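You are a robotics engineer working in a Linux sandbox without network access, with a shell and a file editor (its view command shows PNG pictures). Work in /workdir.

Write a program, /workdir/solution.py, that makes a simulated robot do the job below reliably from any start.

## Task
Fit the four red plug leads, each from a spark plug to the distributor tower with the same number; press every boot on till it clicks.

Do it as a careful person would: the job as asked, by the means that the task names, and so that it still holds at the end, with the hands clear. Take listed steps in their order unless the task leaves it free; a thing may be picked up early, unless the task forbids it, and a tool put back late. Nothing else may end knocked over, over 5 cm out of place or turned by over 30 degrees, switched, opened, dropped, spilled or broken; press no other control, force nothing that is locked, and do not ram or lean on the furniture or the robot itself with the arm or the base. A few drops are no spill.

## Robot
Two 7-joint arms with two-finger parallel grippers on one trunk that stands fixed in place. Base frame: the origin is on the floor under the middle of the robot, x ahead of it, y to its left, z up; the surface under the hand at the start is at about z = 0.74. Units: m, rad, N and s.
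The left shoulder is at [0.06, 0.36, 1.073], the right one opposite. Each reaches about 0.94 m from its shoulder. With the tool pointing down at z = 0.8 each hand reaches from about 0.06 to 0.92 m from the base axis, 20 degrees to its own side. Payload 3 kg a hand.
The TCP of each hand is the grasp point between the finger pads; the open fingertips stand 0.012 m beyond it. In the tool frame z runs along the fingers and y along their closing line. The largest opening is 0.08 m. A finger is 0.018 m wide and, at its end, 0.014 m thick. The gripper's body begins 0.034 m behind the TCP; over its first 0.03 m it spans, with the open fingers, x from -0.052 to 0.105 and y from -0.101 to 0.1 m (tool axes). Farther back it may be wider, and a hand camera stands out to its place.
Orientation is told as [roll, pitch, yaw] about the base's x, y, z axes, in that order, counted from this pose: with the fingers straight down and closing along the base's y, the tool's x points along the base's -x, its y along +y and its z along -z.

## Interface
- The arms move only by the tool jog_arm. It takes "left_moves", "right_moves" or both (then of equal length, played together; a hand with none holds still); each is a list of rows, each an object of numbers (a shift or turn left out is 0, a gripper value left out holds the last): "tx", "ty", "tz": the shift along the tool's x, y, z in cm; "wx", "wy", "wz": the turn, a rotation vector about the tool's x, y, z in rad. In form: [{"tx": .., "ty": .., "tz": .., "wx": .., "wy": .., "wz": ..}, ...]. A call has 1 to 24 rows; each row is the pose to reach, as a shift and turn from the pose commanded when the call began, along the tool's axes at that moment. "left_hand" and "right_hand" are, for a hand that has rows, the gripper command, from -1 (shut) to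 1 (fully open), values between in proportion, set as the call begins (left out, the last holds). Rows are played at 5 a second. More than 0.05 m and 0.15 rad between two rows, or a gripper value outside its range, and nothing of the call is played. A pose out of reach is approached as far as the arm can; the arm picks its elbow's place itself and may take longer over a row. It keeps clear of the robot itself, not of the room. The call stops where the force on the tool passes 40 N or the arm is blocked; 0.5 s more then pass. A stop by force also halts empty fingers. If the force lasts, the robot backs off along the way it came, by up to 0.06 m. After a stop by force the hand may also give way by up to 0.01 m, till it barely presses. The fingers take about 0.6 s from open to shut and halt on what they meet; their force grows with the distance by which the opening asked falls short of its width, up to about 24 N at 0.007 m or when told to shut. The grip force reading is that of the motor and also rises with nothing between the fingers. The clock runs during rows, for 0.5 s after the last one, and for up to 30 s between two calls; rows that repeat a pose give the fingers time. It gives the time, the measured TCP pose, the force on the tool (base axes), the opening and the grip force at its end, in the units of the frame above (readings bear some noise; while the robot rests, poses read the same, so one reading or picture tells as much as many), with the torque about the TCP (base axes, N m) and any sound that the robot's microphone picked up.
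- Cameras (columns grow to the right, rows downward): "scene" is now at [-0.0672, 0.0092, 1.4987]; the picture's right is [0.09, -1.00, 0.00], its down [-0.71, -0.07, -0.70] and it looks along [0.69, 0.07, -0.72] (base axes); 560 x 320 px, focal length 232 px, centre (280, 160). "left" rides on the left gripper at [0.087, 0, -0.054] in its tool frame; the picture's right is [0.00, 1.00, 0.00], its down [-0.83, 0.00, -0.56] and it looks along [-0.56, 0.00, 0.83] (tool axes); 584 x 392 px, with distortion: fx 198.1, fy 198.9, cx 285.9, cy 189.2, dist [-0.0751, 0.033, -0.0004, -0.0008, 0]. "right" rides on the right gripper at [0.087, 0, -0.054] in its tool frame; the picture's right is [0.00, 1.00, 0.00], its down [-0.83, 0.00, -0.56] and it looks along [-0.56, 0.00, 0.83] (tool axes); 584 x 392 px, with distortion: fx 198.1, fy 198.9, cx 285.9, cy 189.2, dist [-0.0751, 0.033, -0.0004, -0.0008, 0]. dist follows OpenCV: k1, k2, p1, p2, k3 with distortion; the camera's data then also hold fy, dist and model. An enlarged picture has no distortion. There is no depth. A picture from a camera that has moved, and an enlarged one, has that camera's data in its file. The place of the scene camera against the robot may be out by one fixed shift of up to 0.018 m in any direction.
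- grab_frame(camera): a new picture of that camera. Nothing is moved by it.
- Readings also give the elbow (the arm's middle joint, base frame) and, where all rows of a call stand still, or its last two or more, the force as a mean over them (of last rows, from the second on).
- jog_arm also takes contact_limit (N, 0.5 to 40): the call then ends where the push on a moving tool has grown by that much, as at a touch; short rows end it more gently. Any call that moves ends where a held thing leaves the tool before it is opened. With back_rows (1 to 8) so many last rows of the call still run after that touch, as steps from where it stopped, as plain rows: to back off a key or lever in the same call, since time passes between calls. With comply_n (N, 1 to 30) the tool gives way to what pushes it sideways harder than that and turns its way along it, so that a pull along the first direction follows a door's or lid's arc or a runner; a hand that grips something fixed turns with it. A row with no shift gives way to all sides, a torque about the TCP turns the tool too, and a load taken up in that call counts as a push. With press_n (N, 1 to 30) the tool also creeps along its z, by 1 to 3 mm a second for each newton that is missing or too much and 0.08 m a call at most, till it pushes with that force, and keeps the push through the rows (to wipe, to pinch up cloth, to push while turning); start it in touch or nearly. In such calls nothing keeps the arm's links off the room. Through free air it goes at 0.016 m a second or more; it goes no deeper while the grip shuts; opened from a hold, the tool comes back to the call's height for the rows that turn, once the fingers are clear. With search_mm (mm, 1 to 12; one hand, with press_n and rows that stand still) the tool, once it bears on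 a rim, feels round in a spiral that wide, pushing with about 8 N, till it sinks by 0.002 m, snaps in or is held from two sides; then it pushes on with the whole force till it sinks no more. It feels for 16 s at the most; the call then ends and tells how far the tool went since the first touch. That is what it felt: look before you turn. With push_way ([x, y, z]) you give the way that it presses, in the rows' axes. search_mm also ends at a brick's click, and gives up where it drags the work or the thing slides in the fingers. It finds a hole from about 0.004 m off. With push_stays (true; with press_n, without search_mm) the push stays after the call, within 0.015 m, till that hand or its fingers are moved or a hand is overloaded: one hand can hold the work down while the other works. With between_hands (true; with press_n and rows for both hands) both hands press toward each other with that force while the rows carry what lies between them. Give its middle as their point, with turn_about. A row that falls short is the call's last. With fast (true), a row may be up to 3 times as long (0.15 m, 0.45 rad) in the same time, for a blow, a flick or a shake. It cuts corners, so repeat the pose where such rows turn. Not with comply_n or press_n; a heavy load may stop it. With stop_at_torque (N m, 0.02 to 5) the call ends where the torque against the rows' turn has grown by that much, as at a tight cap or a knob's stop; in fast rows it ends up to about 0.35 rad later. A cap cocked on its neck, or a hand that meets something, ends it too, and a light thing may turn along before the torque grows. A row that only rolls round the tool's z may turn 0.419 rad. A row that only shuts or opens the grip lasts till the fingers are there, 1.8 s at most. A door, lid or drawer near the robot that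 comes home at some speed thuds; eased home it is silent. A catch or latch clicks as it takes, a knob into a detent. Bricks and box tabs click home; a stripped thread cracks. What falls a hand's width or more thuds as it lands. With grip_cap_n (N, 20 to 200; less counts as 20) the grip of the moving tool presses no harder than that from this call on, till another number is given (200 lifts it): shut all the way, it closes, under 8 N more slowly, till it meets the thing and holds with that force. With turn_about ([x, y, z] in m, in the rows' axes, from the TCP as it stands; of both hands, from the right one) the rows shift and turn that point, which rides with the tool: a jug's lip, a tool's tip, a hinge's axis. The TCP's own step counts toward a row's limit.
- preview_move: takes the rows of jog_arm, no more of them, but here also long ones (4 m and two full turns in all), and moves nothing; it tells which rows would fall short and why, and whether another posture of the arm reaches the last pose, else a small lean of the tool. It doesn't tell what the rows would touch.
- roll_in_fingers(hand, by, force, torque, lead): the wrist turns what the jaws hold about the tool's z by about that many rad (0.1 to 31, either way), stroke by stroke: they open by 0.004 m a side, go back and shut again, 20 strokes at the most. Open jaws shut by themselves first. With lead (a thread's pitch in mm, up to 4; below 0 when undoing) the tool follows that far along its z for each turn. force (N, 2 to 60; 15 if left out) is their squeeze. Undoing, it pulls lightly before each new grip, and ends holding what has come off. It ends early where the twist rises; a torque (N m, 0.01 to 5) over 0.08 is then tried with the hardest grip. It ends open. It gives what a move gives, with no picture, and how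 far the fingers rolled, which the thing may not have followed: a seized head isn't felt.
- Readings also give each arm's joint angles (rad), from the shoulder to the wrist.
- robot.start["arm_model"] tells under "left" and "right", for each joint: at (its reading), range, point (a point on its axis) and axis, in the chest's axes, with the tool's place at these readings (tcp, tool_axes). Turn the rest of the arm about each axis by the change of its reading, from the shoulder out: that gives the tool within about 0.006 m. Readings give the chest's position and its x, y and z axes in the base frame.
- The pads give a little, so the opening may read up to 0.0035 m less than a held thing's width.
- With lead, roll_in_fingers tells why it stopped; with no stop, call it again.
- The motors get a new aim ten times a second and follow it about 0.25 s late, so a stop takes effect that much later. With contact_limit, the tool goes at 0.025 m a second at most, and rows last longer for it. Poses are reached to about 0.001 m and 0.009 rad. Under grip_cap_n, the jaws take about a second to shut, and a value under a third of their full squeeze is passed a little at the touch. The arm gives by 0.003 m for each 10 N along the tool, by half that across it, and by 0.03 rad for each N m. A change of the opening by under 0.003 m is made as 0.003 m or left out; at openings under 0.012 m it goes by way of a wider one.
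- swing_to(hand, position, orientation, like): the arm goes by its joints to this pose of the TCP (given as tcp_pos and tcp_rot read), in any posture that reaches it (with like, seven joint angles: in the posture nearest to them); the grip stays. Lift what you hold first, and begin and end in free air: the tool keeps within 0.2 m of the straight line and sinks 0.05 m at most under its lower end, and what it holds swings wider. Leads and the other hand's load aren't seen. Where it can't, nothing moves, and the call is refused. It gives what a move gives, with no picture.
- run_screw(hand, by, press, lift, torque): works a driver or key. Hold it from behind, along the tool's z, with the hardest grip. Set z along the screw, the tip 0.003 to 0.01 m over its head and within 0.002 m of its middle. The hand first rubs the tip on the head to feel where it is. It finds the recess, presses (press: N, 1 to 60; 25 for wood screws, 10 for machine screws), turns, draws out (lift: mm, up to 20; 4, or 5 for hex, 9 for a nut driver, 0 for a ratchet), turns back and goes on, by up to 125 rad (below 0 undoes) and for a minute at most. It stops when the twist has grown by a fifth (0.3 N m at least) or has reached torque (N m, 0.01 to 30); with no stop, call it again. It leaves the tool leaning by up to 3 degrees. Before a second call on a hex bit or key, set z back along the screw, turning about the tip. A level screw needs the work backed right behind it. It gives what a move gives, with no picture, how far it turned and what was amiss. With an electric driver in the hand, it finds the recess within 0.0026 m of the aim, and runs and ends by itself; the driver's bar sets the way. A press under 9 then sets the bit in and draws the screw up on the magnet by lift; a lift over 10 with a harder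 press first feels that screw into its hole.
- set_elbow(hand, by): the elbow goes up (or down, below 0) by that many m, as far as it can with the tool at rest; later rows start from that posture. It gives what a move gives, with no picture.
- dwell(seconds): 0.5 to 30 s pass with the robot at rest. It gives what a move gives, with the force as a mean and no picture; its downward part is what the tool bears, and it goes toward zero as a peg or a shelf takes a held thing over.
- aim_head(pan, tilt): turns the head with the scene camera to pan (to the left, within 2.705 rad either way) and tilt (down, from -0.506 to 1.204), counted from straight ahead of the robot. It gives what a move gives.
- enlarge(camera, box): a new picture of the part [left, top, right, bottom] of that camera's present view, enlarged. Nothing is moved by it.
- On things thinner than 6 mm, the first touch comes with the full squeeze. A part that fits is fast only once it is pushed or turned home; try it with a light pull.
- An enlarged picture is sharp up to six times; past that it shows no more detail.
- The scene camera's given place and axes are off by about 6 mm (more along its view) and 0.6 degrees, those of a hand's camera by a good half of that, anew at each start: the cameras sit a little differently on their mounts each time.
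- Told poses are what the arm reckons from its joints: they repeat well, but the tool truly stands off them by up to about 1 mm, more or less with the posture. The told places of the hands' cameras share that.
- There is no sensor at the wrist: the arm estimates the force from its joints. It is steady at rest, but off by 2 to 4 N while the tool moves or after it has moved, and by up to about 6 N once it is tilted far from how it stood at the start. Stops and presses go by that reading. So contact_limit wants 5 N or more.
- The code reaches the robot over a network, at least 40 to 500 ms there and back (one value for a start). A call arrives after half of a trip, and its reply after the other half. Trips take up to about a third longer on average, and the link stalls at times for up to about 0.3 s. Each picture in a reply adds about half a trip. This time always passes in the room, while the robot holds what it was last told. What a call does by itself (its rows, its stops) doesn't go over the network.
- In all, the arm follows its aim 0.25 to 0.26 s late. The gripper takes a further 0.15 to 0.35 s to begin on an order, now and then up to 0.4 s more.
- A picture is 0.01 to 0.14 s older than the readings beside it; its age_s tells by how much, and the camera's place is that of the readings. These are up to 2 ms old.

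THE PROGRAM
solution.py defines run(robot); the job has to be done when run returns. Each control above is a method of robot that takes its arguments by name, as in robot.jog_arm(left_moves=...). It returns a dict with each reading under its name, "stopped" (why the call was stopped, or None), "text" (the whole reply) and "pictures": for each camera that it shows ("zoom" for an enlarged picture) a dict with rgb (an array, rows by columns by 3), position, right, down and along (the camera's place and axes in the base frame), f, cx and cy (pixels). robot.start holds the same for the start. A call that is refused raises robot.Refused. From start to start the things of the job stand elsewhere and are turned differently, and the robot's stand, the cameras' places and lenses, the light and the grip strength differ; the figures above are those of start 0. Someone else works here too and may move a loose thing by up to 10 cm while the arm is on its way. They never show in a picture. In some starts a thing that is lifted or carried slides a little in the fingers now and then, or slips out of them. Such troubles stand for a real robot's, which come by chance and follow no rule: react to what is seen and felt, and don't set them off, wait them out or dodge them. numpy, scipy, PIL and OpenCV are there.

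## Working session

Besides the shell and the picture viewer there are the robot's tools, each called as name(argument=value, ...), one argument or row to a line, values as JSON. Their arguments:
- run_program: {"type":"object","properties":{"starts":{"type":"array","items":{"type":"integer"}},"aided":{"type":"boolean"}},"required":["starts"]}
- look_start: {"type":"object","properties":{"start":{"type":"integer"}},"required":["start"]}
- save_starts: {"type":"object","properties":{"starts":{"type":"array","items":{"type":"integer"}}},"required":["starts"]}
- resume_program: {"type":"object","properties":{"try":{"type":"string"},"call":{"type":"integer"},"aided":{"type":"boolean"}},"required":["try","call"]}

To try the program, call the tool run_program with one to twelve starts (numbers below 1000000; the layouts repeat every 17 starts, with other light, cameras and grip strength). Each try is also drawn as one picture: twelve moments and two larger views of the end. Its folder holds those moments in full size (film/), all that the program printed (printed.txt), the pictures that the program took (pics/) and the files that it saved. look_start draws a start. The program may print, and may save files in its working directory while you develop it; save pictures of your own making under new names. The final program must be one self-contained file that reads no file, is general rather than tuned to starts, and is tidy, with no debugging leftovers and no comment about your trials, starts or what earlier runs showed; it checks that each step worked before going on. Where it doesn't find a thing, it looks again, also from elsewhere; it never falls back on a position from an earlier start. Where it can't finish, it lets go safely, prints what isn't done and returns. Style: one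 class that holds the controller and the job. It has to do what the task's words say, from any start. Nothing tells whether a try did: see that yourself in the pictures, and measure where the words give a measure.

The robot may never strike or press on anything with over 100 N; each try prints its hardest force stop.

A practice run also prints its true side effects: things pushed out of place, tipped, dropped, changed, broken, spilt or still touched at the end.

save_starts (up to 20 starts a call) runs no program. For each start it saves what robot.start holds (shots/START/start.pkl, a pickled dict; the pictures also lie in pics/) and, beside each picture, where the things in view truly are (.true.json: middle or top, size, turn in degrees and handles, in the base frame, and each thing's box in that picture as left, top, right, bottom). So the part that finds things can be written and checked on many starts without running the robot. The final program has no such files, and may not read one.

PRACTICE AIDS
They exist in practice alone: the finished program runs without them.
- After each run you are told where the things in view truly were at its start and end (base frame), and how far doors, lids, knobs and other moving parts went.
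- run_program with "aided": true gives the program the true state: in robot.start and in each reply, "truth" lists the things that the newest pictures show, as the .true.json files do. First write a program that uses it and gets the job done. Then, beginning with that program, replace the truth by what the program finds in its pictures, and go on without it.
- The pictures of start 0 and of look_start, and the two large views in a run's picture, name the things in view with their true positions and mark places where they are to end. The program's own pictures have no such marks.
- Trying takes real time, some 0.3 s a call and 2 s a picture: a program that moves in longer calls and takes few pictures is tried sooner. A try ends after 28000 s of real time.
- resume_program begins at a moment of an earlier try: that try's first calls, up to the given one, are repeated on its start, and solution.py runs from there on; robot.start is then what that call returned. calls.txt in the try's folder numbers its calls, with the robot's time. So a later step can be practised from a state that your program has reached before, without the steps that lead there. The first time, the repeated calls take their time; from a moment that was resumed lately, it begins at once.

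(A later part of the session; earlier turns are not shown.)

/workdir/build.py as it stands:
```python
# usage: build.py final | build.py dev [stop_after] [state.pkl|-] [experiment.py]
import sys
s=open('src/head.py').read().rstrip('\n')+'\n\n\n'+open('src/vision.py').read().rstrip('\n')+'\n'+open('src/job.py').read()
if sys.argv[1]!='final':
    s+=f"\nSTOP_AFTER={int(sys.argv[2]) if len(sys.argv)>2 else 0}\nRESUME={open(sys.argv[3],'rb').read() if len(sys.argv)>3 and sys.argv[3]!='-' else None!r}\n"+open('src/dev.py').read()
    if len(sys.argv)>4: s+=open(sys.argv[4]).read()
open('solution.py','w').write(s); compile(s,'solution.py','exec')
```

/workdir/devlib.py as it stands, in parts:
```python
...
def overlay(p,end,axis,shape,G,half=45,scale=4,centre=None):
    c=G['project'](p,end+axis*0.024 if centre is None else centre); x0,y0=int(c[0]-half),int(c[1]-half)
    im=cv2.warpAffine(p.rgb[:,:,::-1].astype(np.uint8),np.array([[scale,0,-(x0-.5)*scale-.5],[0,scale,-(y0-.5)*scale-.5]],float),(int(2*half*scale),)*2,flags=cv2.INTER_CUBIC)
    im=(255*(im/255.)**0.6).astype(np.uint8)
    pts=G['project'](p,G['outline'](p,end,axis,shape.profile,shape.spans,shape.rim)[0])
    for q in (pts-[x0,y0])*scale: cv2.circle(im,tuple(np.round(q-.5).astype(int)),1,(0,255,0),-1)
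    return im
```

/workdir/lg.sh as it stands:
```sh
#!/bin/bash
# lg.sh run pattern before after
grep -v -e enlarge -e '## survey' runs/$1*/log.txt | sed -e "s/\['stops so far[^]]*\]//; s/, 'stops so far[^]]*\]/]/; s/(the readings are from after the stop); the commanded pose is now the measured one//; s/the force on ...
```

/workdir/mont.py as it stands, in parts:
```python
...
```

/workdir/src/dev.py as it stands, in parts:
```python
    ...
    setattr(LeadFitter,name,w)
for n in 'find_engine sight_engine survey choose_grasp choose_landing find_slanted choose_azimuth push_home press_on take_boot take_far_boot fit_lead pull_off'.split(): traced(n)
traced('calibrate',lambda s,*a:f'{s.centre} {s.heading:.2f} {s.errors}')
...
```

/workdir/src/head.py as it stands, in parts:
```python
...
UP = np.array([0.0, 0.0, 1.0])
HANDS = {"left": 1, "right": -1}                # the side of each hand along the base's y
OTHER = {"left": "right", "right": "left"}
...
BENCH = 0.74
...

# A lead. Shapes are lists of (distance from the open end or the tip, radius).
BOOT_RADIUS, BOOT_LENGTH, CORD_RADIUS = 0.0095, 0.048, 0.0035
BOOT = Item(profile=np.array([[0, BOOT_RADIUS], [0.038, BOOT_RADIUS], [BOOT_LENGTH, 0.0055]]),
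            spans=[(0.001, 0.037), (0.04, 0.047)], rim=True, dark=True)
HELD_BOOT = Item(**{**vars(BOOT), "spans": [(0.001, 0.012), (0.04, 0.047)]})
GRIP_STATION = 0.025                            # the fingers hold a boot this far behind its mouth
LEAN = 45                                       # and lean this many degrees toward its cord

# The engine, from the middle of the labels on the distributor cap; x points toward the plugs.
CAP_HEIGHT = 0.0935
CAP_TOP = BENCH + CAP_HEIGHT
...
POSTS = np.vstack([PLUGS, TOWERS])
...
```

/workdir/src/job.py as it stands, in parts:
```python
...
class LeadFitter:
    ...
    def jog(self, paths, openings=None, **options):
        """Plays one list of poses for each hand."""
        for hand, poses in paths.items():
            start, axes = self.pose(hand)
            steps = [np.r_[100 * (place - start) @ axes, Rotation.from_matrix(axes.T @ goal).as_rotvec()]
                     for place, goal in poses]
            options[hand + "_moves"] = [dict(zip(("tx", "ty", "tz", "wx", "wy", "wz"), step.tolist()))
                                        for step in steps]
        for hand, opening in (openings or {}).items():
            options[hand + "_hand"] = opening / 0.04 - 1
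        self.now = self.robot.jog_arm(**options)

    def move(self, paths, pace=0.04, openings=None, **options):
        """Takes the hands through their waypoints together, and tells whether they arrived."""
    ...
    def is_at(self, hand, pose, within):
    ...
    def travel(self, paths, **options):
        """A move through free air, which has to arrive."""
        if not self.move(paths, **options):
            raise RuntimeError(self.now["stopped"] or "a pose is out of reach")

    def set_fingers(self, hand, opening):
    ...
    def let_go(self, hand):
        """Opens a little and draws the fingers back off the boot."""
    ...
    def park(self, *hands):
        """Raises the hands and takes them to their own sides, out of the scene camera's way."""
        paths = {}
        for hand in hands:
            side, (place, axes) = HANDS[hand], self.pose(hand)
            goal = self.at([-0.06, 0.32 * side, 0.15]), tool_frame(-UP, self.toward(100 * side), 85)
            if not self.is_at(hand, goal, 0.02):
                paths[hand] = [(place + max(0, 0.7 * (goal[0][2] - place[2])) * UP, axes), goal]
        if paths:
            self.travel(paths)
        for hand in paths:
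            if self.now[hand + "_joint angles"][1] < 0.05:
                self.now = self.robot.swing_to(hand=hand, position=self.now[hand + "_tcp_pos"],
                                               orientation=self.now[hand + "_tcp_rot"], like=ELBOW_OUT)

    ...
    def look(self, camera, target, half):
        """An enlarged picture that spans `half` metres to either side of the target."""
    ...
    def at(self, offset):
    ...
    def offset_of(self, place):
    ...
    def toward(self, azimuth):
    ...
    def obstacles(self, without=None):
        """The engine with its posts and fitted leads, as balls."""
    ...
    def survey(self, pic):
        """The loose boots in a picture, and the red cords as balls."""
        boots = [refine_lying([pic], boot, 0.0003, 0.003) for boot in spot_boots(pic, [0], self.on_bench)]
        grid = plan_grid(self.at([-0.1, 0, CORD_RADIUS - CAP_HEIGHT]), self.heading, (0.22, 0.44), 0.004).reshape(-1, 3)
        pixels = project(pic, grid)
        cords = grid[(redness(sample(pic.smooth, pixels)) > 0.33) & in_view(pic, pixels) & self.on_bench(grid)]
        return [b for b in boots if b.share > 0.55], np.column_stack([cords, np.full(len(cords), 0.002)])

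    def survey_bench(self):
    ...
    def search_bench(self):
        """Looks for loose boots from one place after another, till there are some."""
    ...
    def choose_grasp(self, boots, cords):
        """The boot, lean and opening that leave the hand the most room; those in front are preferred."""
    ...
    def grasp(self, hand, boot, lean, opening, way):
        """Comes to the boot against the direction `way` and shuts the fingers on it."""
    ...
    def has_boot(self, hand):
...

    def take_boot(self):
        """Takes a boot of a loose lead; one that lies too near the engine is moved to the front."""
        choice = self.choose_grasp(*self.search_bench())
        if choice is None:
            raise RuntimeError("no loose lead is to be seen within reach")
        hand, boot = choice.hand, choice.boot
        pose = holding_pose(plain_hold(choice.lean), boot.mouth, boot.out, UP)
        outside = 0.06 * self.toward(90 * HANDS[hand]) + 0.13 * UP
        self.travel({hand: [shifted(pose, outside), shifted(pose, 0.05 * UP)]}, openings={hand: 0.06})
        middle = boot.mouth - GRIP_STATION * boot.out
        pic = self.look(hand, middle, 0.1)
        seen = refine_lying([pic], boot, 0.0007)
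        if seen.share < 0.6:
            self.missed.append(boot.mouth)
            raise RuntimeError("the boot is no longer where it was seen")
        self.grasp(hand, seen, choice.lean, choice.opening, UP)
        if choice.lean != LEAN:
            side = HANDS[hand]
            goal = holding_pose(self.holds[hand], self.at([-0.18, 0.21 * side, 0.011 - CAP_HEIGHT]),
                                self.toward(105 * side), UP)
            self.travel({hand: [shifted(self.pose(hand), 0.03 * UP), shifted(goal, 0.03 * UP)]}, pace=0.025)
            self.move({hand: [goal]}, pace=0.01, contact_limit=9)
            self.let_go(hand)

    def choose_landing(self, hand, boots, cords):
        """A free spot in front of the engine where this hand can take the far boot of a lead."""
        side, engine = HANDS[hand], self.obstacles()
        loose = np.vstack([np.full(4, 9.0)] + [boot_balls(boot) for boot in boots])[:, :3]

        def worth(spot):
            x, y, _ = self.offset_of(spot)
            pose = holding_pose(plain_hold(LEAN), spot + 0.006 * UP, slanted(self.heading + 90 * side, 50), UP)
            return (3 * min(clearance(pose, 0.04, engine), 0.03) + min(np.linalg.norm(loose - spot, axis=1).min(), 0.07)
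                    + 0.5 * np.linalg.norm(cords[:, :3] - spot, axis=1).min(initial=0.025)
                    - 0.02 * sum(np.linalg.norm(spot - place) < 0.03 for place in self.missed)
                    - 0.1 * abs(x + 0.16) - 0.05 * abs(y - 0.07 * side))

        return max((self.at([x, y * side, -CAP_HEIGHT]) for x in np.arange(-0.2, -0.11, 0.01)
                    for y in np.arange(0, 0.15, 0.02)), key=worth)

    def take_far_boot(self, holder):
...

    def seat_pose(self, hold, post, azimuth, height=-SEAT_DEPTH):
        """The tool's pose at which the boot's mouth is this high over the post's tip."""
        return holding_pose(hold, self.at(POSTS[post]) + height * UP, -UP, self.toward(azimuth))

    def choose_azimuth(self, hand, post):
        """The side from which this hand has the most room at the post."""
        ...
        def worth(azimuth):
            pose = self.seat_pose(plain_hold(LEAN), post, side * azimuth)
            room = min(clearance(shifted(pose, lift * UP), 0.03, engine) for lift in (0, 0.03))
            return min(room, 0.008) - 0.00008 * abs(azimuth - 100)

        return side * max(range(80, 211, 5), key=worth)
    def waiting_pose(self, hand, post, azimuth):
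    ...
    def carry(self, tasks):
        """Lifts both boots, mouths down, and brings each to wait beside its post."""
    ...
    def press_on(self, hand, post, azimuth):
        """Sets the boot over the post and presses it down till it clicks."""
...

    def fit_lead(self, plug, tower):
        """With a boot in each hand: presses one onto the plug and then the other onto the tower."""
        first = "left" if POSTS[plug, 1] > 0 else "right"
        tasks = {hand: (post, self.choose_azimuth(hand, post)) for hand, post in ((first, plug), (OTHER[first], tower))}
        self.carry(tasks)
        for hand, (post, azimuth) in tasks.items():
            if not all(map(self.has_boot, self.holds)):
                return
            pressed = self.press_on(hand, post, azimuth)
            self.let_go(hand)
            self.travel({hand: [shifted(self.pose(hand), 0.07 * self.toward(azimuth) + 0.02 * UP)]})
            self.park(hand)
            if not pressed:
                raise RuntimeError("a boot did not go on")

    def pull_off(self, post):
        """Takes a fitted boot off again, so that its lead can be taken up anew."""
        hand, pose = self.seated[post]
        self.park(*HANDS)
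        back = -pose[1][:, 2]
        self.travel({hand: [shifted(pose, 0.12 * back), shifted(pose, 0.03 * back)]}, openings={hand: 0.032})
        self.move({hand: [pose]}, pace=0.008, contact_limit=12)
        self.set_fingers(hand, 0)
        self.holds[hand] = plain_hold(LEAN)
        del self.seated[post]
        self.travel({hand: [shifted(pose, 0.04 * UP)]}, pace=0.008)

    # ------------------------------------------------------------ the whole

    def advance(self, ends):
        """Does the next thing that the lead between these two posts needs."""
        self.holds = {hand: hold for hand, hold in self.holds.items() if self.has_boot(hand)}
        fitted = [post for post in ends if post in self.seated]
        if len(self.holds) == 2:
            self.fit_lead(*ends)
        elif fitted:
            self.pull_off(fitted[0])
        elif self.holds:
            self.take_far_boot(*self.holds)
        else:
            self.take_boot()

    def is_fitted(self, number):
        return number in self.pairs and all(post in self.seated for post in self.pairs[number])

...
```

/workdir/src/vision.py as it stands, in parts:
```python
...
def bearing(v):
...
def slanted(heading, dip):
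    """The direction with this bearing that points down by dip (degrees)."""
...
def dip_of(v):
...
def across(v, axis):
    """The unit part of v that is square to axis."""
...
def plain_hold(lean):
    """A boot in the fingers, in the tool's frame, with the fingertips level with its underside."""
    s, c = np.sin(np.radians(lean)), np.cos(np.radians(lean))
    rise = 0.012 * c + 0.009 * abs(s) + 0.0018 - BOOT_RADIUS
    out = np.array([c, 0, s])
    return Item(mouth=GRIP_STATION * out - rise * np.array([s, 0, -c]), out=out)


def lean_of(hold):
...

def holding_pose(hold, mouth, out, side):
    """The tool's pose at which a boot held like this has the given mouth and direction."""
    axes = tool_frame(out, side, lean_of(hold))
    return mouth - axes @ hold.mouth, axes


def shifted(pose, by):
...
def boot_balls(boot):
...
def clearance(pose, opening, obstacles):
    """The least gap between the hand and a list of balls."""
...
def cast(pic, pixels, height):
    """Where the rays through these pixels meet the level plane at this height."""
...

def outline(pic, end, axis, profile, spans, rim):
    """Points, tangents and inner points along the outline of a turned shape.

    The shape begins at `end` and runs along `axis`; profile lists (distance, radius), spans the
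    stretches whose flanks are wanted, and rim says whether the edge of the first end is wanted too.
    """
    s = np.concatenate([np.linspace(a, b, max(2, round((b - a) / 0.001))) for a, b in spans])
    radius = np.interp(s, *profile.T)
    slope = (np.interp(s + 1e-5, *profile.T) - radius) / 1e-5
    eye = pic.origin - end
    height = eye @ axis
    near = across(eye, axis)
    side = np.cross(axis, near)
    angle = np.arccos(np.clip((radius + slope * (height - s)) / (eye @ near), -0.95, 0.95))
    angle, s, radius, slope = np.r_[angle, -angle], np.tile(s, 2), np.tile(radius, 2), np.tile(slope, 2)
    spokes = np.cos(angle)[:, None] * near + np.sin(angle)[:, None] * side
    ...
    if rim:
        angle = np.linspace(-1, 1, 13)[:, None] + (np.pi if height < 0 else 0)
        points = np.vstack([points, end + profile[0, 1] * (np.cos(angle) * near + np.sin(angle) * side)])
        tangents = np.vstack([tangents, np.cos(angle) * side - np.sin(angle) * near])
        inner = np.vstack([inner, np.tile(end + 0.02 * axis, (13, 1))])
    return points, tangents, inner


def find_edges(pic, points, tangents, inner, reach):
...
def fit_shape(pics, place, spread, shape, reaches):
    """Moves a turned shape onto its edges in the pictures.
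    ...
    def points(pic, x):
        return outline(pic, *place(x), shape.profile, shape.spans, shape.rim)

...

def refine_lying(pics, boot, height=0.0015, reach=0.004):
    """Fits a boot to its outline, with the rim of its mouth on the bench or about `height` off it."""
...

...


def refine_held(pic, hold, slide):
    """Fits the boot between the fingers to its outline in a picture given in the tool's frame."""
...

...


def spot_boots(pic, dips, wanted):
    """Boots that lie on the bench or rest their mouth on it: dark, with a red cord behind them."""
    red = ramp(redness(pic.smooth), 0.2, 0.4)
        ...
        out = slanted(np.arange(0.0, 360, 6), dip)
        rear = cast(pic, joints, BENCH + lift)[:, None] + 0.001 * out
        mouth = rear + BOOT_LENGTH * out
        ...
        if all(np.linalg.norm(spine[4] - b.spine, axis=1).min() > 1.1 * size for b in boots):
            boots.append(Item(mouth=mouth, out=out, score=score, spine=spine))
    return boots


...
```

```bash
cd /workdir && cp -r src src_011 && python3 - <<'EOF'
import re
h=open('src/head.py').read()
h=h.replace("spans=[(0.001, 0.037), (0.04, 0.047)], rim=True, dark=True)","spans=[(0.001, 0.037), (0.04, 0.047)])")
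h=re.sub(r"POST = Item\(profile.*?dark=False\)\n","",h,flags=re.S)
h=h.replace("# A lead. Shapes are lists of (distance from the open end or the tip, radius).","# A lead. A boot's profile lists (distance from its mouth, radius); its spans are the stretches in sight.")
h=h.replace("""LEAN = 45                                       # and lean this many degrees toward its cord
""","""LEAN = 45                                       # and lean this many degrees toward its cord
# Where the held boot goes (beside, above) to stand the free one on a spot with the cord nearly taut.
LANDING = ((0.147, 0.275), (0.197, 0.21), (0.242, 0.175), (0.322, 0.125))
""")
open('src/head.py','w').write(h)

v=open('src/vision.py').read()
v=v.replace("""    return Item(mouth=GRIP_STATION * out - rise * np.array([s, 0, -c]), out=out)
""","""    return Item(mouth=GRIP_STATION * out - rise * np.array([s, 0, -c]), out=out, share=1.0)
""")
v=v.replace('''def holding_pose(hold''','''def fit_to_press(hold):
    return hold.share > 0.5 and abs(lean_of(hold) - LEAN) < 15 and 0.014 < hold.mouth @ hold.out < 0.036


def holding_pose(hold''')
v=v.replace('''def outline(pic, end, axis, profile, spans, rim):
    """Points, tangents and inner points along the outline of a turned shape.

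    The shape begins at `end` and runs along `axis`; profile lists (distance, radius), spans the
    stretches whose flanks are wanted, and rim says whether the edge of the first end is wanted too.
    """
    s = np.concatenate([np.linspace(a, b, max(2, round((b - a) / 0.001))) for a, b in spans])
    radius = np.interp(s, *profile.T)
    slope = (np.interp(s + 1e-5, *profile.T) - radius) / 1e-5
''','''def outline(pic, end, axis, shape):
    """Points, tangents and inner points along the outline of a turned shape that runs from `end` along `axis`."""
    s = np.concatenate([np.linspace(a, b, round((b - a) / 0.001)) for a, b in shape.spans])
    radius = np.interp(s, *shape.profile.T)
    slope = (np.interp(s + 1e-5, *shape.profile.T) - radius) / 1e-5
''')
v=v.replace('''    if rim:
        angle = np.linspace(-1, 1, 13)[:, None] + (np.pi if height < 0 else 0)
        points = np.vstack([points, end + profile[0, 1] * (np.cos(angle) * near + np.sin(angle) * side)])
        tangents = np.vstack([tangents, np.cos(angle) * side - np.sin(angle) * near])
        inner = np.vstack([inner, np.tile(end + 0.02 * axis, (13, 1))])
    return points, tangents, inner
''','''    rim = np.linspace(-1, 1, 13)[:, None] + (np.pi if height < 0 else 0)
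    return (np.vstack([points, end + radius[0] * (np.cos(rim) * near + np.sin(rim) * side)]),
            np.vstack([tangents, np.cos(rim) * side - np.sin(rim) * near]),
            np.vstack([inner, np.tile(end + 0.02 * axis, (len(rim), 1))]))
''')
v=v.replace("outline(pic, *place(x), shape.profile, shape.spans, shape.rim)","outline(pic, *place(x), shape)")
a=v.index("def refine_lying"); b=v.index("def refine_held")
v=v[:a]+'''def refine_resting(pics, boot, height, tilt, reach):
    """Fits a boot to its outline; its mouth may leave its floor by about `height`, its dip change by about `tilt`."""
    def place(x):
        out = slanted(bearing(boot.out) + x[3], dip_of(boot.out) + x[4])
        mouth = boot.mouth + x[:3] + GRIP_STATION * (out - boot.out)
        mouth[2] = boot.floor + BOOT_RADIUS * np.hypot(*out[:2]) + x[2]
        return mouth, -out

    x, share = fit_shape(pics, place, (0.005, 0.005, height, 15, tilt), BOOT, [reach, 0.7 * reach, 0.0015, 0.001, 0.0007])
    mouth, axis = place(x)
    return Item(mouth=mouth, out=-axis, floor=boot.floor, share=share)


def laid_flat(boot):
    """The boot with its middle where it is, but flat on the bench."""
    out, middle = across(boot.out, UP), boot.mouth - GRIP_STATION * boot.out
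    return Item(**{**vars(boot), "mouth": np.r_[middle[:2], BENCH + BOOT_RADIUS] + GRIP_STATION * out, "out": out})


'''+v[b:]
v=v.replace('''def spot_boots(pic, dips, wanted):
    """Boots that lie on the bench or rest their mouth on it: dark, with a red cord behind them."""''','''def spot_boots(pic, dips, wanted, floor=BENCH):
    """Boots that lie on a floor or rest their mouth on it: dark, with a red cord behind them."""''')
v=v.replace("rear = cast(pic, joints, BENCH + lift)","rear = cast(pic, joints, floor + lift)")
v=v.replace("Item(mouth=mouth, out=out, score=score, spine=spine)","Item(mouth=mouth, out=out, floor=floor, spine=spine)")
open('src/vision.py','w').write(v)

j=open('src/job.py').read()
j=j.replace('''        """Raises the hands and takes them to their own sides, out of the scene camera's way."""''','''        """Raises those of the hands that are empty and takes them aside, out of the scene camera's way."""''')
j=j.replace("            if not self.is_at(hand, goal, 0.02):","            if hand not in self.holds and not self.is_at(hand, goal, 0.02):")
j=j.replace('''            if self.now[hand + "_joint angles"][1] < 0.05:''','''            if self.now[hand + "_joint angles"][1] < 0.05 or HANDS[hand] * self.now[hand + "_elbow"][1] < 0.36:''')
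j=j.replace("boots = [refine_lying([pic], boot, 0.0003, 0.003) for boot in spot_boots(pic, [0], self.on_bench)]",
            "boots = [laid_flat(refine_resting([pic], boot, 0.0003, 3, 0.003))\n                 for boot in spot_boots(pic, [0], self.on_bench)]")
a=j.index("    def take_boot(self)"); b=j.index("    def seat_pose")
j=j[:a]+'''    def take_boot(self):
        """Takes one boot of a loose lead from the bench."""
        choice = self.choose_grasp(*self.search_bench())
        if choice is None:
            raise RuntimeError("no loose lead is to be seen within reach")
        hand, boot = choice.hand, choice.boot
        pose = holding_pose(plain_hold(choice.lean), boot.mouth, boot.out, UP)
        outside = 0.06 * self.toward(90 * HANDS[hand]) + 0.13 * UP
        self.travel({hand: [shifted(pose, outside), shifted(pose, 0.05 * UP)]}, openings={hand: 0.06})
        seen = refine_resting([self.look(hand, boot.mouth - GRIP_STATION * boot.out, 0.1)], boot, 0.0007, 6, 0.004)
        if seen.share < 0.6:
            self.missed.append(boot.mouth)
            raise RuntimeError("the boot is no longer where it was seen")
        self.grasp(hand, laid_flat(seen), choice.lean, choice.opening, UP)

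    def hanging_pose(self, hand, mouth, dip=60):
        """The tool's pose at which the held boot's mouth is here and dips toward the hand's own side."""
        return holding_pose(self.holds[hand], mouth, slanted(self.heading + 100 * HANDS[hand], dip), UP)

    def choose_landing(self, side, outward, boots, cords):
        """A free spot on this side of the bench, in front of the engine, to stand a boot on."""
        loose = np.vstack([np.empty((0, 4))] + [boot_balls(boot) for boot in boots])

        def worth(spot):
            x, y, _ = self.offset_of(spot)
            track = np.linspace(spot - 0.045 * outward, spot + 0.025 * outward, 6)[:, None, :2]
            return (np.linalg.norm(loose[:, :2] - track, axis=-1).min(initial=0.06)
                    + np.linalg.norm(cords[:, :2] - track, axis=-1).min(initial=0.025)
                    - 0.02 * sum(np.linalg.norm(spot - place) < 0.03 for place in self.missed)
                    - 0.1 * abs(x + 0.14) - 0.05 * abs(y - 0.18 * side))

        return max((self.at([x, y * side, -CAP_HEIGHT]) for x in np.arange(-0.2, -0.095, 0.01)
                    for y in np.arange(0.08, 0.25, 0.02)), key=worth)

    def take_far_boot(self, holder):
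        """Draws the lead clear, stands its free boot on the bench and takes that with the other hand."""
        hand, side, start = OTHER[holder], HANDS[holder], self.pose(holder)
        self.park(hand)
        stops = [max(self.offset_of(start[0])[0], -0.15), 0.32 * side, 0.22], [-0.16, 0.25 * side, 0.2]
        self.travel({holder: [shifted(start, 0.05 * UP)] + [self.hanging_pose(holder, self.at(stop)) for stop in stops]},
                    pace=0.03)
        outward = self.toward(100 * side)
        lying, cords = self.survey_bench()
        spot = self.choose_landing(-side, outward, lying, cords)
        self.missed.append(spot)
        path = [self.hanging_pose(holder, spot + beside * outward + above * UP) for beside, above in LANDING]
        self.travel({holder: path[:1]}, pace=0.025)
        self.travel({holder: path[1:]}, pace=0.015)
        scene = self.look("scene", spot + 0.02 * UP, 0.2)
        boot = self.find_slanted([scene], spot, outward, lying)
        pose = holding_pose(plain_hold(LEAN), boot.mouth, slanted(bearing(-outward), 50), UP)
        self.travel({hand: [shifted(pose, 0.06 * UP)]}, openings={hand: 0.06})
        boot = self.find_slanted([self.look(hand, boot.mouth + 0.015 * UP, 0.09), scene], boot.mouth, outward, lying)
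        pose = holding_pose(plain_hold(LEAN), boot.mouth, boot.out, UP)
        self.grasp(hand, boot, LEAN, 0.042, -pose[1][:, 2])

    def find_slanted(self, pics, spot, outward, lying):
        """The boot near the spot that stands on its rim, on the bench or a cord, with room for a hand."""
        def near(places):
            return np.linalg.norm(places - spot, axis=1) < 0.13 / len(pics)

        def can_be_taken(boot):
            pose = holding_pose(plain_hold(LEAN), boot.mouth, boot.out, UP)
            return (boot.share > 0.7 and 18 < dip_of(boot.out) < 68 and across(boot.out, UP) @ outward < -0.7
                    and all(np.linalg.norm(boot.mouth - other.mouth) > 0.015 for other in lying)
                    and clearance(pose, 0.06, self.obstacles()) > 0.015)

        boots = [refine_resting(pics, guess, 0.0015, 12, 0.004) for floor in (BENCH, BENCH + 2 * CORD_RADIUS)[:len(pics)]
                 for pic in pics for guess in spot_boots(pic, [25, 40, 55, 70], near, floor)]
        best = max(filter(can_be_taken, boots), key=lambda boot: boot.share, default=None)
        if best is None:
            raise RuntimeError("the free boot of the lead does not stand as it should")
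        return best

    def lay_down(self, hand):
        """Lays this hand's boot on the bench in front of the engine; the other hand keeps its own."""
        paths = {}
        for holder, hold in self.holds.items():
            y, height, dip = (0.2, 0.03, min(20, lean_of(hold))) if holder == hand else (0.17, 0.05, LEAN)
            goal = self.hanging_pose(holder, self.at([-0.15, y * HANDS[holder], height - CAP_HEIGHT]), dip)
            place, axes = self.pose(holder)
            paths[holder] = [(place + 0.04 * UP, axes), (np.r_[goal[0][:2], place[2] + 0.04], goal[1]), goal]
        self.travel(paths, pace=0.025)
        self.let_go(hand)

    # ------------------------------------------------------------ fitting a lead

    def measure_hold(self, hand):
        """Sees how the boot now sits in the fingers, and tells whether it can be pressed on like that."""
        (place, axes), hold = self.pose(hand), self.holds[hand]
        pic = self.look(hand, place + axes @ (hold.mouth - 0.012 * hold.out), 0.065)
        pic.origin, pic.axes = (pic.origin - place) @ axes, axes.T @ pic.axes
        fits = [refine_held(pic, hold, slide) for slide in (0, 0.005, -0.005, 0.01, -0.01)]
        self.holds[hand] = max(fits, key=lambda fit: fit.share)
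        return fit_to_press(self.holds[hand])

'''+j[b:]
j=j.replace('''        self.now = self.robot.jog_arm(**options)
''','''        self.now = self.robot.jog_arm(**options)
''')
j=j.replace('''        """A move through free air, which has to arrive."""
        if not self.move(paths, **options):
            raise RuntimeError(self.now["stopped"] or "a pose is out of reach")
''','''        """A move through free air, which has to arrive with all that the hands hold."""
        arrived = self.move(paths, **options)
        if not all(map(self.has_boot, self.holds)):
            raise RuntimeError("a boot has slipped from the fingers")
        if not arrived:
            raise RuntimeError(self.now["stopped"] or "a pose is out of reach")
''')
j=j.replace('''            return min(room, 0.008) - 0.00008 * abs(azimuth - 100)
''','''            failures = sum(np.linalg.norm(pose[0] - place) < 0.0015 for place in self.missed)
            return min(room, 0.008) - 0.00008 * abs(azimuth - 100) - 0.002 * failures
''') if False else j
a=j.index("    def fit_lead(self"); b=j.index("    def is_fitted")
j=j[:a]+'''    def fit_lead(self, plug, tower):
        """With a boot in each hand: presses one onto the plug and then the other onto the tower."""
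        first = "left" if POSTS[plug, 1] > 0 else "right"
        tasks = {hand: (post, self.choose_azimuth(hand, post)) for hand, post in ((first, plug), (OTHER[first], tower))}
        self.carry(tasks)
        if not self.measure_hold(OTHER[first]):
            raise RuntimeError("a boot sits badly in the fingers")
        for hand, (post, azimuth) in tasks.items():
            if not self.press_on(hand, post, azimuth):
                self.holds[hand].share = 0
                self.travel({hand: [self.waiting_pose(hand, post, azimuth)]}, pace=0.02)
                raise RuntimeError("a boot did not go on")
            self.let_go(hand)
            self.travel({hand: [shifted(self.pose(hand), 0.07 * self.toward(azimuth) + 0.02 * UP)]})
            self.park(hand)

    def pull_off(self, post):
        """Takes a fitted boot off again, so that its lead can be taken up anew."""
        hand, pose = self.seated[post]
        back = -pose[1][:, 2]
        if hand not in self.holds:
            self.park(*HANDS)
            self.travel({hand: [shifted(pose, 0.12 * back), shifted(pose, 0.03 * back)]}, openings={hand: 0.032})
            self.move({hand: [pose]}, pace=0.008, contact_limit=12)
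            self.set_fingers(hand, 0)
        self.holds[hand] = plain_hold(LEAN)
        del self.seated[post]
        self.travel({hand: [shifted(pose, 0.04 * UP)]}, pace=0.008)
        self.travel({hand: [shifted(pose, 0.04 * UP + 0.06 * back)]})

    # ------------------------------------------------------------ the whole

    def advance(self, ends):
        """Does the next thing that the lead between these two posts needs."""
        self.holds = {hand: hold for hand, hold in self.holds.items() if self.has_boot(hand)}
        fitted = [post for post in ends if post in self.seated]
        askew = [hand for hand, hold in self.holds.items() if not fit_to_press(hold)]
        if fitted:
            self.pull_off(fitted[0])
        elif not self.holds:
            self.take_boot()
        elif len(self.holds) == 1:
            self.take_far_boot(*self.holds)
        elif askew:
            self.lay_down(askew[0])
        else:
            self.fit_lead(*ends)

'''+j[b:]
open('src/job.py','w').write(j)
d=open('src/dev.py').read()
d=d.replace("fit_lead pull_off'","fit_lead pull_off lay_down'")
open('src/dev.py','w').write(d)
EOF
sed -i "s/G\['outline'\](p,end,axis,shape.profile,shape.spans,shape.rim)/G['outline'](p,end,axis,shape)/" devlib.py
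python3 build.py dev 260; grep -n "refine_lying\|POST\b" solution.py | head
```

```text
(no output)
```

run_program(
  starts=[5,6,11,15],
)

```text
start 5: the program ran to its end; ended at 386 s after 216 calls; force stops 0; side effects: none; picture: runs/014_start5/film.png
truly, at the start (base frame, m): plug lead middle [0.533, -0.005, 0.745]; lead boot middle [0.534, 0.182, 0.749], turned 0.0 degrees; lead boot middle [0.531, -0.192, 0.749], turned 179.0 degrees; plug lead middle [0.574, -0.012, 0.745]; lead boot middle [0.574, 0.175, 0.749], turned 0.0 degrees; lead boot middle [0.574, -0.199, 0.749], turned 179.0 degrees; plug lead middle [0.611, -0.024, 0.745]; lead boot middle [0.611, 0.163, 0.749], turned 0.0 degrees; lead boot middle [0.611, -0.211, 0.749], turned 179.0 degrees; plug lead middle [0.662, 0.014, 0.745]; lead boot middle [0.69, 0.199, 0.749], turned -12.0 degrees; lead boot middle [0.65, -0.172, 0.749], turned 178.0 degrees; sold label middle [0.858, 0.31, 0.815], turned -90.0 degrees; red tape gun middle [0.652, 0.374, 0.769], turned 10.0 degrees; label feeder middle [0.884, 0.31, 0.777], turned -90.0 degrees; caliper pad middle [0.617, -0.545, 0.78], turned -90.0 degrees
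truly, at the end (base frame, m): plug lead middle [0.767, -0.018, 0.956]; lead boot middle [0.734, 0.004, 0.863], turned -80.0 degrees; lead boot middle [0.813, -0.058, 0.856], turned -108.0 degrees; plug lead middle [0.777, -0.082, 0.957]; lead boot middle [0.733, -0.043, 0.863], turned 26.0 degrees; lead boot middle [0.813, -0.134, 0.856], turned -101.0 degrees; plug lead middle [0.754, -0.017, 0.957]; lead boot middle [0.813, 0.018, 0.856], turned -83.0 degrees; lead boot middle [0.688, -0.043, 0.863], turned -113.0 degrees; plug lead middle [0.757, 0.046, 0.954]; lead boot middle [0.813, 0.094, 0.856], turned -62.0 degrees; lead boot middle [0.688, 0.004, 0.863], turned 131.0 degrees; red tape gun middle [0.652, 0.374, 0.769], turned 10.0 degrees; sold label middle [0.858, 0.31, 0.815], turned -90.0 degrees; caliper pad middle [0.665, -0.545, 0.78], turned -90.0 degrees; caliper pad middle [0.617, -0.545, 0.78], turned -90.0 degrees
truly, parts that move: shipping carton right wall turns from 90 (shut) to 0 (open) degrees: 2 at the start, 2 to 2 on the way, 2 at the end; shipping carton right bottom flap turns from 90 (shut) to 0 (open) degrees: -0 at the start, -0 to -0 on the way, -0 at the end; shipping carton right top flap turns from 90 (shut) to 0 (open) degrees: -0 at the start, -0 to -0 on the way, -0 at the end
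Lead 3: the free boot of the lead does not stand as it should.
Lead 3: the free boot of the lead does not stand as it should.
Lead 3: the free boot of the lead does not stand as it should.
Lead 1: the free boot of the lead does not stand as it should.
Lead 1: the free boot of the lead does not stand as it should.
Lead 1: the free boot of the lead does not stand as it should.
All four leads are fitted.

start 6: the program ran to its end; ended at 420 s after 253 calls; force stops 0; side effects: none; picture: runs/014_start6/film.png
truly, at the start (base frame, m): plug lead middle [0.449, 0.073, 0.745]; lead boot middle [0.434, 0.259, 0.749], turned 5.0 degrees; lead boot middle [0.463, -0.114, 0.749], turned -176.0 degrees; plug lead middle [0.577, 0.143, 0.745]; lead boot middle [0.516, 0.32, 0.749], turned 19.0 degrees; lead boot middle [0.638, -0.034, 0.749], turned -163.0 degrees; plug lead middle [0.557, 0.066, 0.745]; lead boot middle [0.56, 0.253, 0.75], turned -30.0 degrees; lead boot middle [0.558, -0.121, 0.749], turned -180.0 degrees; plug lead middle [0.671, 0.153, 0.75]; lead boot middle [0.645, 0.338, 0.75], turned 6.0 degrees; lead boot middle [0.67, -0.033, 0.75], turned 179.0 degrees; red tape gun middle [0.602, 0.474, 0.769], turned 10.0 degrees; sold label middle [0.808, 0.41, 0.815], turned -90.0 degrees; label feeder middle [0.834, 0.41, 0.777], turned -90.0 degrees; pad shim middle [0.665, -0.445, 0.786], turned -90.0 degrees
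truly, at the end (base frame, m): plug lead middle [0.724, 0.066, 0.959]; lead boot middle [0.684, 0.103, 0.863], turned -74.0 degrees; lead boot middle [0.763, 0.042, 0.856], turned -122.0 degrees; plug lead middle [0.705, 0.089, 0.956]; lead boot middle [0.763, 0.118, 0.856], turned -54.0 degrees; lead boot middle [0.638, 0.056, 0.863], turned -137.0 degrees; plug lead middle [0.728, 0.018, 0.957]; lead boot middle [0.684, 0.057, 0.863], turned 11.0 degrees; lead boot middle [0.763, -0.034, 0.856], turned -94.0 degrees; plug lead middle [0.7, 0.147, 0.954]; lead boot middle [0.763, 0.194, 0.856], turned 77.0 degrees; lead boot middle [0.637, 0.103, 0.863], turned -1.0 degrees; red tape gun middle [0.602, 0.474, 0.769], turned 10.0 degrees; sold label middle [0.808, 0.41, 0.815], turned -90.0 degrees; caliper pad middle [0.615, -0.445, 0.78], turned -90.0 degrees; caliper pad middle [0.567, -0.445, 0.78], turned -90.0 degrees
truly, parts that move: shipping carton right wall turns from 90 (shut) to 0 (open) degrees: 2 at the start, 2 to 2 on the way, 2 at the end; shipping carton right top flap turns from 90 (shut) to 0 (open) degrees: -0 at the start, -0 to -0 on the way, -0 at the end
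Lead 3: the free boot of the lead does not stand as it should.
Lead 4: the free boot of the lead does not stand as it should.
Lead 2: a boot did not go on.
All four leads are fitted.

start 11: the program ran to its end; ended at 447 s after 226 calls; force stops 0; side effects: ht2 a is still touched; ht2 b is still touched; picture: runs/014_start11/film.png
truly, at the start (base frame, m): plug lead middle [0.504, -0.148, 0.745]; lead boot middle [0.488, 0.038, 0.749], turned 5.0 degrees; lead boot middle [0.519, -0.335, 0.749], turned -176.0 degrees; plug lead middle [0.567, -0.099, 0.745]; lead boot middle [0.572, 0.088, 0.749], turned -1.0 degrees; lead boot middle [0.562, -0.286, 0.749], turned 178.0 degrees; plug lead middle [0.69, -0.136, 0.748]; lead boot middle [0.69, 0.051, 0.75], turned -173.0 degrees; lead boot middle [0.693, -0.323, 0.749], turned -1.0 degrees; plug lead middle [0.693, -0.072, 0.751]; lead boot middle [0.728, 0.111, 0.749], turned 171.0 degrees; lead boot middle [0.667, -0.258, 0.749], turned -9.0 degrees; red tape gun middle [0.652, 0.274, 0.769], turned 10.0 degrees; sold label middle [0.858, 0.21, 0.815], turned -90.0 degrees; label feeder middle [0.884, 0.21, 0.777], turned -90.0 degrees
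truly, at the end (base frame, m): plug lead middle [0.775, -0.13, 0.959]; lead boot middle [0.734, -0.097, 0.863], turned -77.0 degrees; lead boot middle [0.813, -0.158, 0.856], turned -128.0 degrees; plug lead middle [0.778, -0.18, 0.957]; lead boot middle [0.734, -0.143, 0.863], turned 23.0 degrees; lead boot middle [0.813, -0.234, 0.856], turned -98.0 degrees; plug lead middle [0.731, -0.053, 1.234]; lead boot middle [0.804, 0.037, 1.259], turned -62.0 degrees; lead boot middle [0.675, -0.118, 1.086], turned 141.0 degrees; plug lead middle [0.747, -0.109, 0.957]; lead boot middle [0.813, -0.082, 0.857], turned -161.0 degrees; lead boot middle [0.688, -0.143, 0.863], turned -25.0 degrees
truly, parts that move: shipping carton right wall turns from 90 (shut) to 0 (open) degrees: 2 at the start, 2 to 2 on the way, 2 at the end; shipping carton right bottom flap turns from 90 (shut) to 0 (open) degrees: -0 at the start, -0 to -0 on the way, -0 at the end; shipping carton right top flap turns from 90 (shut) to 0 (open) degrees: -0 at the start, -0 to -0 on the way, -0 at the end
Lead 4: the free boot of the lead does not stand as it should.
Lead 4: the free boot of the lead does not stand as it should.
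Lead 1: a pose is out of reach.
Lead 1: a pose is out of reach.
Lead 1: a pose is out of reach.
Lead 1: a pose is out of reach.
Lead 1: a pose is out of reach.
Lead 1: a pose is out of reach.
Lead 1: a pose is out of reach.
Lead 1: a pose is out of reach.
Lead 1: a pose is out of reach.
Lead 1: a pose is out of reach.
Lead 1: a pose is out of reach.
Lead 1: a pose is out of reach.
Lead 1: a pose is out of reach.
Lead 1: a pose is out of reach.
Lead 1: a pose is out of reach.
Not fitted: leads [1].

start 15: the program ran to its end; ended at 350 s after 193 calls; force stops 0; side effects: none; picture: runs/014_start15/film.png
truly, at the start (base frame, m): plug lead middle [0.459, -0.005, 0.745]; lead boot middle [0.433, 0.18, 0.749], turned 8.0 degrees; lead boot middle [0.484, -0.191, 0.749], turned -173.0 degrees; plug lead middle [0.528, 0.102, 0.745]; lead boot middle [0.528, 0.288, 0.749], turned 2.0 degrees; lead boot middle [0.508, -0.084, 0.749], turned 170.0 degrees; plug lead middle [0.533, 0.124, 0.752]; lead boot middle [0.548, 0.31, 0.749], turned -12.0 degrees; lead boot middle [0.544, -0.062, 0.75], turned -171.0 degrees; plug lead middle [0.566, 0.054, 0.747]; lead boot middle [0.662, 0.212, 0.75], turned -47.0 degrees; lead boot middle [0.522, -0.124, 0.751], turned -172.0 degrees; red tape gun middle [0.602, 0.424, 0.769], turned 10.0 degrees; sold label middle [0.808, 0.36, 0.815], turned -90.0 degrees
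truly, at the end (base frame, m): plug lead middle [0.725, 0.019, 0.959]; lead boot middle [0.684, 0.054, 0.863], turned -76.0 degrees; lead boot middle [0.763, -0.008, 0.856], turned -116.0 degrees; plug lead middle [0.709, 0.095, 0.954]; lead boot middle [0.763, 0.145, 0.856], turned -75.0 degrees; lead boot middle [0.638, 0.053, 0.863], turned 156.0 degrees; plug lead middle [0.698, 0.042, 0.956]; lead boot middle [0.763, 0.068, 0.857], turned 106.0 degrees; lead boot middle [0.638, 0.007, 0.863], turned 57.0 degrees; plug lead middle [0.727, -0.04, 0.957]; lead boot middle [0.684, 0.007, 0.863], turned 170.0 degrees; lead boot middle [0.763, -0.084, 0.856], turned 103.0 degrees; red tape gun middle [0.602, 0.424, 0.769], turned 10.0 degrees; sold label middle [0.808, 0.36, 0.815], turned -90.0 degrees; caliper pad middle [0.615, -0.495, 0.78], turned -90.0 degrees; caliper pad middle [0.567, -0.495, 0.78], turned -90.0 degrees
truly, parts that move: shipping carton right wall turns from 90 (shut) to 0 (open) degrees: 2 at the start, 2 to 2 on the way, 2 at the end; shipping carton right bottom flap turns from 90 (shut) to 0 (open) degrees: -0 at the start, -0 to -0 on the way, -0 at the end; shipping carton right top flap turns from 90 (shut) to 0 (open) degrees: -0 at the start, -0 to -0 on the way, -0 at the end
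Lead 4: the free boot of the lead does not stand as it should.
All four leads are fitted.
```

View /workdir/runs/014_start5/film.png

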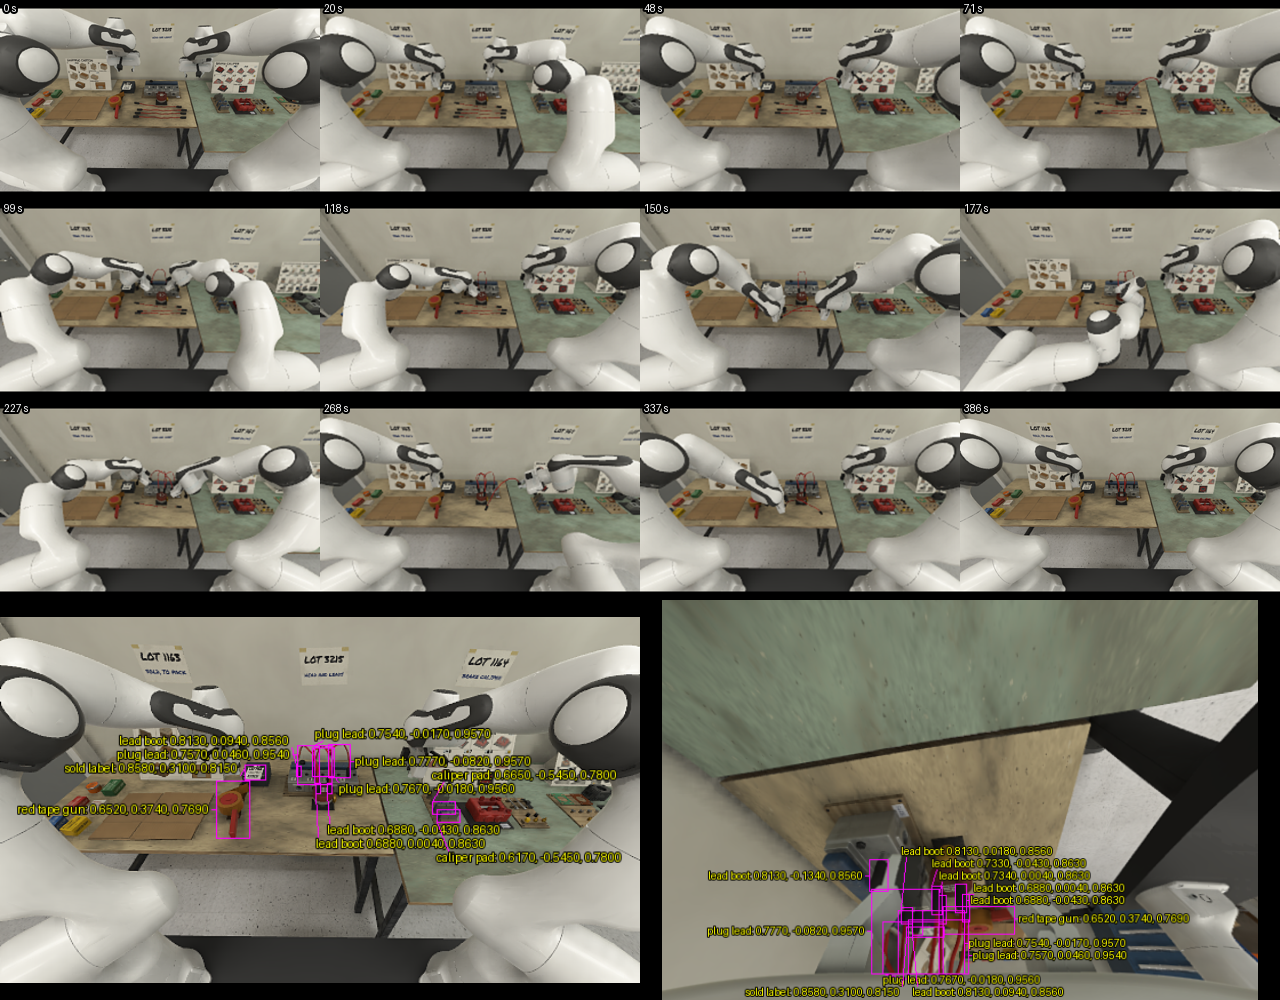

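```bash
cd /workdir && python3 pk.py 014 '!! find_slanted' 4 0.6; ./lg.sh 014_start11 'out of reach' 14 1 300 | head -40
```

```text
11
180 L 369.2 12 [0.5469, -0.1617, 1.0393] [0.003, -0.26, -1.396] F [0.4, 0.1, -0.9] w 0.0179 q [0.1, 0.6, 0.8, 1.6, -0.3, 0.9, -0.4]  
181 L 373.6 17 [0.517, 0.0105, 0.8906] [-0.003, -0.26, -1.395] F [-0.9, -0.7, 0.6] w 0.0179 q [-0.2, 0.4, 0.8, 2.3, -0.3, 0.4, -0.6]  
  ## find_slanted [] -> {mouth=[ 0.5854 -0.2941  0.7451] out=[ 0.1711 -0.5761 -0.7993] floor=0.7400 share=1.0000}  cpu 0.1
183 R 376.3 6 [0.5831, -0.2834, 0.8288] [0.0, -0.091, 1.747] F [0.4, -0.3, -1.2] w 0.0597 q [-0.1, 0.4, 0.2, 2.3, 0.0, 0.5, -1.7]  
  ## find_slanted [] -> {mouth=[ 0.5831 -0.2934  0.7472] out=[ 0.1582 -0.5808 -0.7985] floor=0.7400 share=0.9747}  cpu 0.5
185 R 379.0 3 [0.5813, -0.2879, 0.7952] [0.002, -0.14, 1.834] F [-0.4, -1.1, 0.1] w 0.0417 q [-0.2, 0.5, 0.3, 2.3, 0.0, 0.4, -1.8]  
186 R 381.3 7 [0.5813, -0.2849, 0.7712] [0.002, -0.14, 1.834] F [0.2, -0.1, -0.7] w 0.0417 q [-0.1, 0.5, 0.2, 2.3, 0.0, 0.4, -1.8]  
187 R 383.4 2 [0.5814, -0.285, 0.7716] [-0.005, -0.136, 1.843] F [0.2, -0.2, -1.0] w 0.0179 q [-0.1, 0.5, 0.2, 2.3, 0.0, 0.4, -1.8]  
  ## take_far_boot [left] -> None  cpu 0.9
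== advance (0, 6) at call 187
  ## choose_azimuth [left 0] -> 100  cpu 0.1
  ## choose_azimuth [right 6] -> -205  cpu 0.1
188 L 389.4 24 [0.7865, 0.0539, 0.9196] [0.005, -0.789, -1.401] F [-0.7, 0.3, 0.6] w 0.0179 q [-0.4, 1.1, 1.0, 1.4, -0.2, 0.6, -1.2]  
188 R 389.4 24 [0.624, -0.0786, 0.9262] [-0.004, -0.782, -0.326] F [0.2, -0.4, -1.4] w 0.0179 q [1.3, 0.9, -0.8, 1.5, 2.9, -0.5, -1.8]  
189 L 390.7 1 [0.802, 0.0597, 0.9185] [-0.005, -0.786, -1.395] F [0.5, 0.6, 0.8] w 0.0179 q [-0.4, 1.2, 1.0, 1.4, -0.2, 0.7, -1.2]  ['right hand out of reach, approached as far as the arm can: row 1 (row 1: joint 5, 6 at its end (1 is at the shoulder); short by 0.007 m and 0.07 rad)']
189 R 390.7 1 [0.6251, -0.077, 0.9245] [0.009, -0.787, -0.37] F [0.9, 0.9, -0.8] w 0.0179 q [1.3, 0.9, -0.8, 1.5, 2.9, -0.6, -1.8]  ['right hand out of reach, approached as far as the arm can: row 1 (row 1: joint 5, 6 at its end (1 is at the shoulder); short by 0.007 m and 0.07 rad)']
  ## measure_hold [right] -> True {mouth=[0.015  0.0004 0.0171] out=[0.8551 0.0229 0.518 ] share=0.9592} lean 31.2 cpu 0.4
191 L 393.2 4 [0.8131, 0.0007, 0.8916] [-0.005, -0.785, -1.393] F [0.4, 1.1, 1.3] w 0.0179 q [-0.2, 1.3, 0.9, 1.1, -0.2, 0.7, -1.2]  
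  ## measure_hold [left] -> True {mouth=[ 0.01   -0.0009  0.0242] out=[ 0.7194 -0.012   0.6945] share=0.7959} lean 44.0 cpu 0.3
193 L 395.3 2 [0.8124, 0.004, 0.8818] [0.012, -0.799, -1.405] F [1.0, 0.8, 1.2] w 0.0179 q [-0.2, 1.3, 0.9, 1.2, -0.2, 0.6, -1.2]  
194 L 397.0 4 [0.8124, 0.0031, 0.8682] [-0.009, -0.803, -1.393] F [-2.1, 1.4, 2.9] w 0.0179 q [-0.2, 1.3, 0.9, 1.1, -0.2, 0.6, -1.2]  
195 L 399.1 6 [0.8119, 0.0031, 0.8578] [-0.002, -0.81, -1.396] F [-2.8, 0.7, 12.5] w 0.0179 q [-0.2, 1.3, 0.9, 1.1, -0.2, 0.6, -1.2]  ['heard: snap']
196 L 400.1 1 [0.812, 0.003, 0.8578] [-0.005, -0.806, -1.396] F [-3.5, 1.7, 6.7] w 0.0179 q [-0.2, 1.3, 0.9, 1.1, -0.2, 0.6, -1.2]  
  ## push_home [left] -> True  cpu 0.0
  ## press_on [left 0 100] -> True  cpu 0.3
197 L 402.6 2 [0.8119, 0.003, 0.8578] [-0.003, -0.804, -1.396] F [1.3, 0.3, 1.6] w 0.0296 q [-0.2, 1.3, 0.9, 1.1, -0.2, 0.6, -1.2]  
198 L 404.0 2 [0.8076, 0.0313, 0.8844] [-0.002, -0.804, -1.396] F [0.8, 1.1, 0.0] w 0.0296 q [-0.3, 1.2, 1.0, 1.3, -0.2, 0.6, -1.2]  
199 L 405.5 2 [0.7956, 0.1004, 0.9036] [-0.002, -0.804, -1.394] F [0.4, 0.1, 0.7] w 0.0296 q [-0.5, 1.2, 1.0, 1.4, -0.1, 0.6, -1.3]  
200 L 408.1 8 [0.6513, 0.1996, 0.9841] [0.003, -0.091, -1.393] F [0.4, -0.4, 0.5] w 0.0296 q [-0.6, 0.4, 0.9, 2.0, -0.3, 0.9, -0.9]  
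201 R 409.8 4 [0.6826, -0.0943, 0.8968] [0.004, -1.028, -0.435] F [1.3, -0.4, -2.5] w 0.0179 q [1.2, 1.2, -0.8, 1.3, 2.6, -0.6, -1.4]  
  ## measure_hold [right] -> True {mouth=[ 0.0106 -0.0001  0.0245] out=[0.7229 0.013  0.6908] share=1.0000} lean 43.7 cpu 0.3
203 R 412.6 7 [0.6788, -0.0977, 0.8897] [0.019, -0.883, -0.442] F [1.4, 0.0, -2.4] w 0.0179 q [1.2, 1.1, -0.8, 1.3, 2.8, -0.6, -1.6]  ['right hand out of reach, approached as far as the arm can: row 6 (row 6: joint 5, 6 at its end (1 is at the shoulder); short by 0.003 m and 0.052 rad)']
204 R 414.1 5 [0.6777, -0.0969, 0.8839] [0.012, -0.853, -0.428] F [1.5, -0.6, -1.9] w 0.0179 q [1.1, 1.1, -0.7, 1.3, 2.8, -0.6, -1.7]  ['right hand out of reach, approached as far as the arm can: row 3 (row 3: joint 5, 6 at its end (1 is at the shoulder); short by 0.004 m and 0.017 rad)']
205 R 416.0 4 [0.6765, -0.0982, 0.9074] [0.026, -0.855, -0.431] F [0.8, 0.1, -2.1] w 0.0179 q [1.1, 1.0, -0.7, 1.4, 2.8, -0.6, -1.7]  
  ## measure_hold [right] -> True {mouth=[0.0098 0.0001 0.0247] out=[0.7068 0.0141 0.7072] share=1.0000} lean 45.0 cpu 0.3
207 R 417.9 3 [0.6767, -0.0984, 0.9074] [0.026, -0.855, -0.431] F [1.0, 0.1, -2.1] w 0.0179 q [1.1, 1.0, -0.7, 1.4, 2.8, -0.6, -1.7]  ['right hand out of reach, approached as far as the arm can: row 1 (row 1: joint 5, 6 at its end (1 is at the shoulder); short by 0.007 m and 0.035 rad)']
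  !! press_on RuntimeError('a pose is out of reach')
  !! fit_lead RuntimeError('a pose is out of reach')
== advance (0, 6) at call 207
208 L 420.7 9 [0.8077, 0.0241, 0.8781] [-0.01, -0.808, -1.393] F [-0.2, 0.6, 1.7] w 0.0328 q [-0.3, 1.3, 0.9, 1.2, -0.2, 0.6, -1.2]  
```

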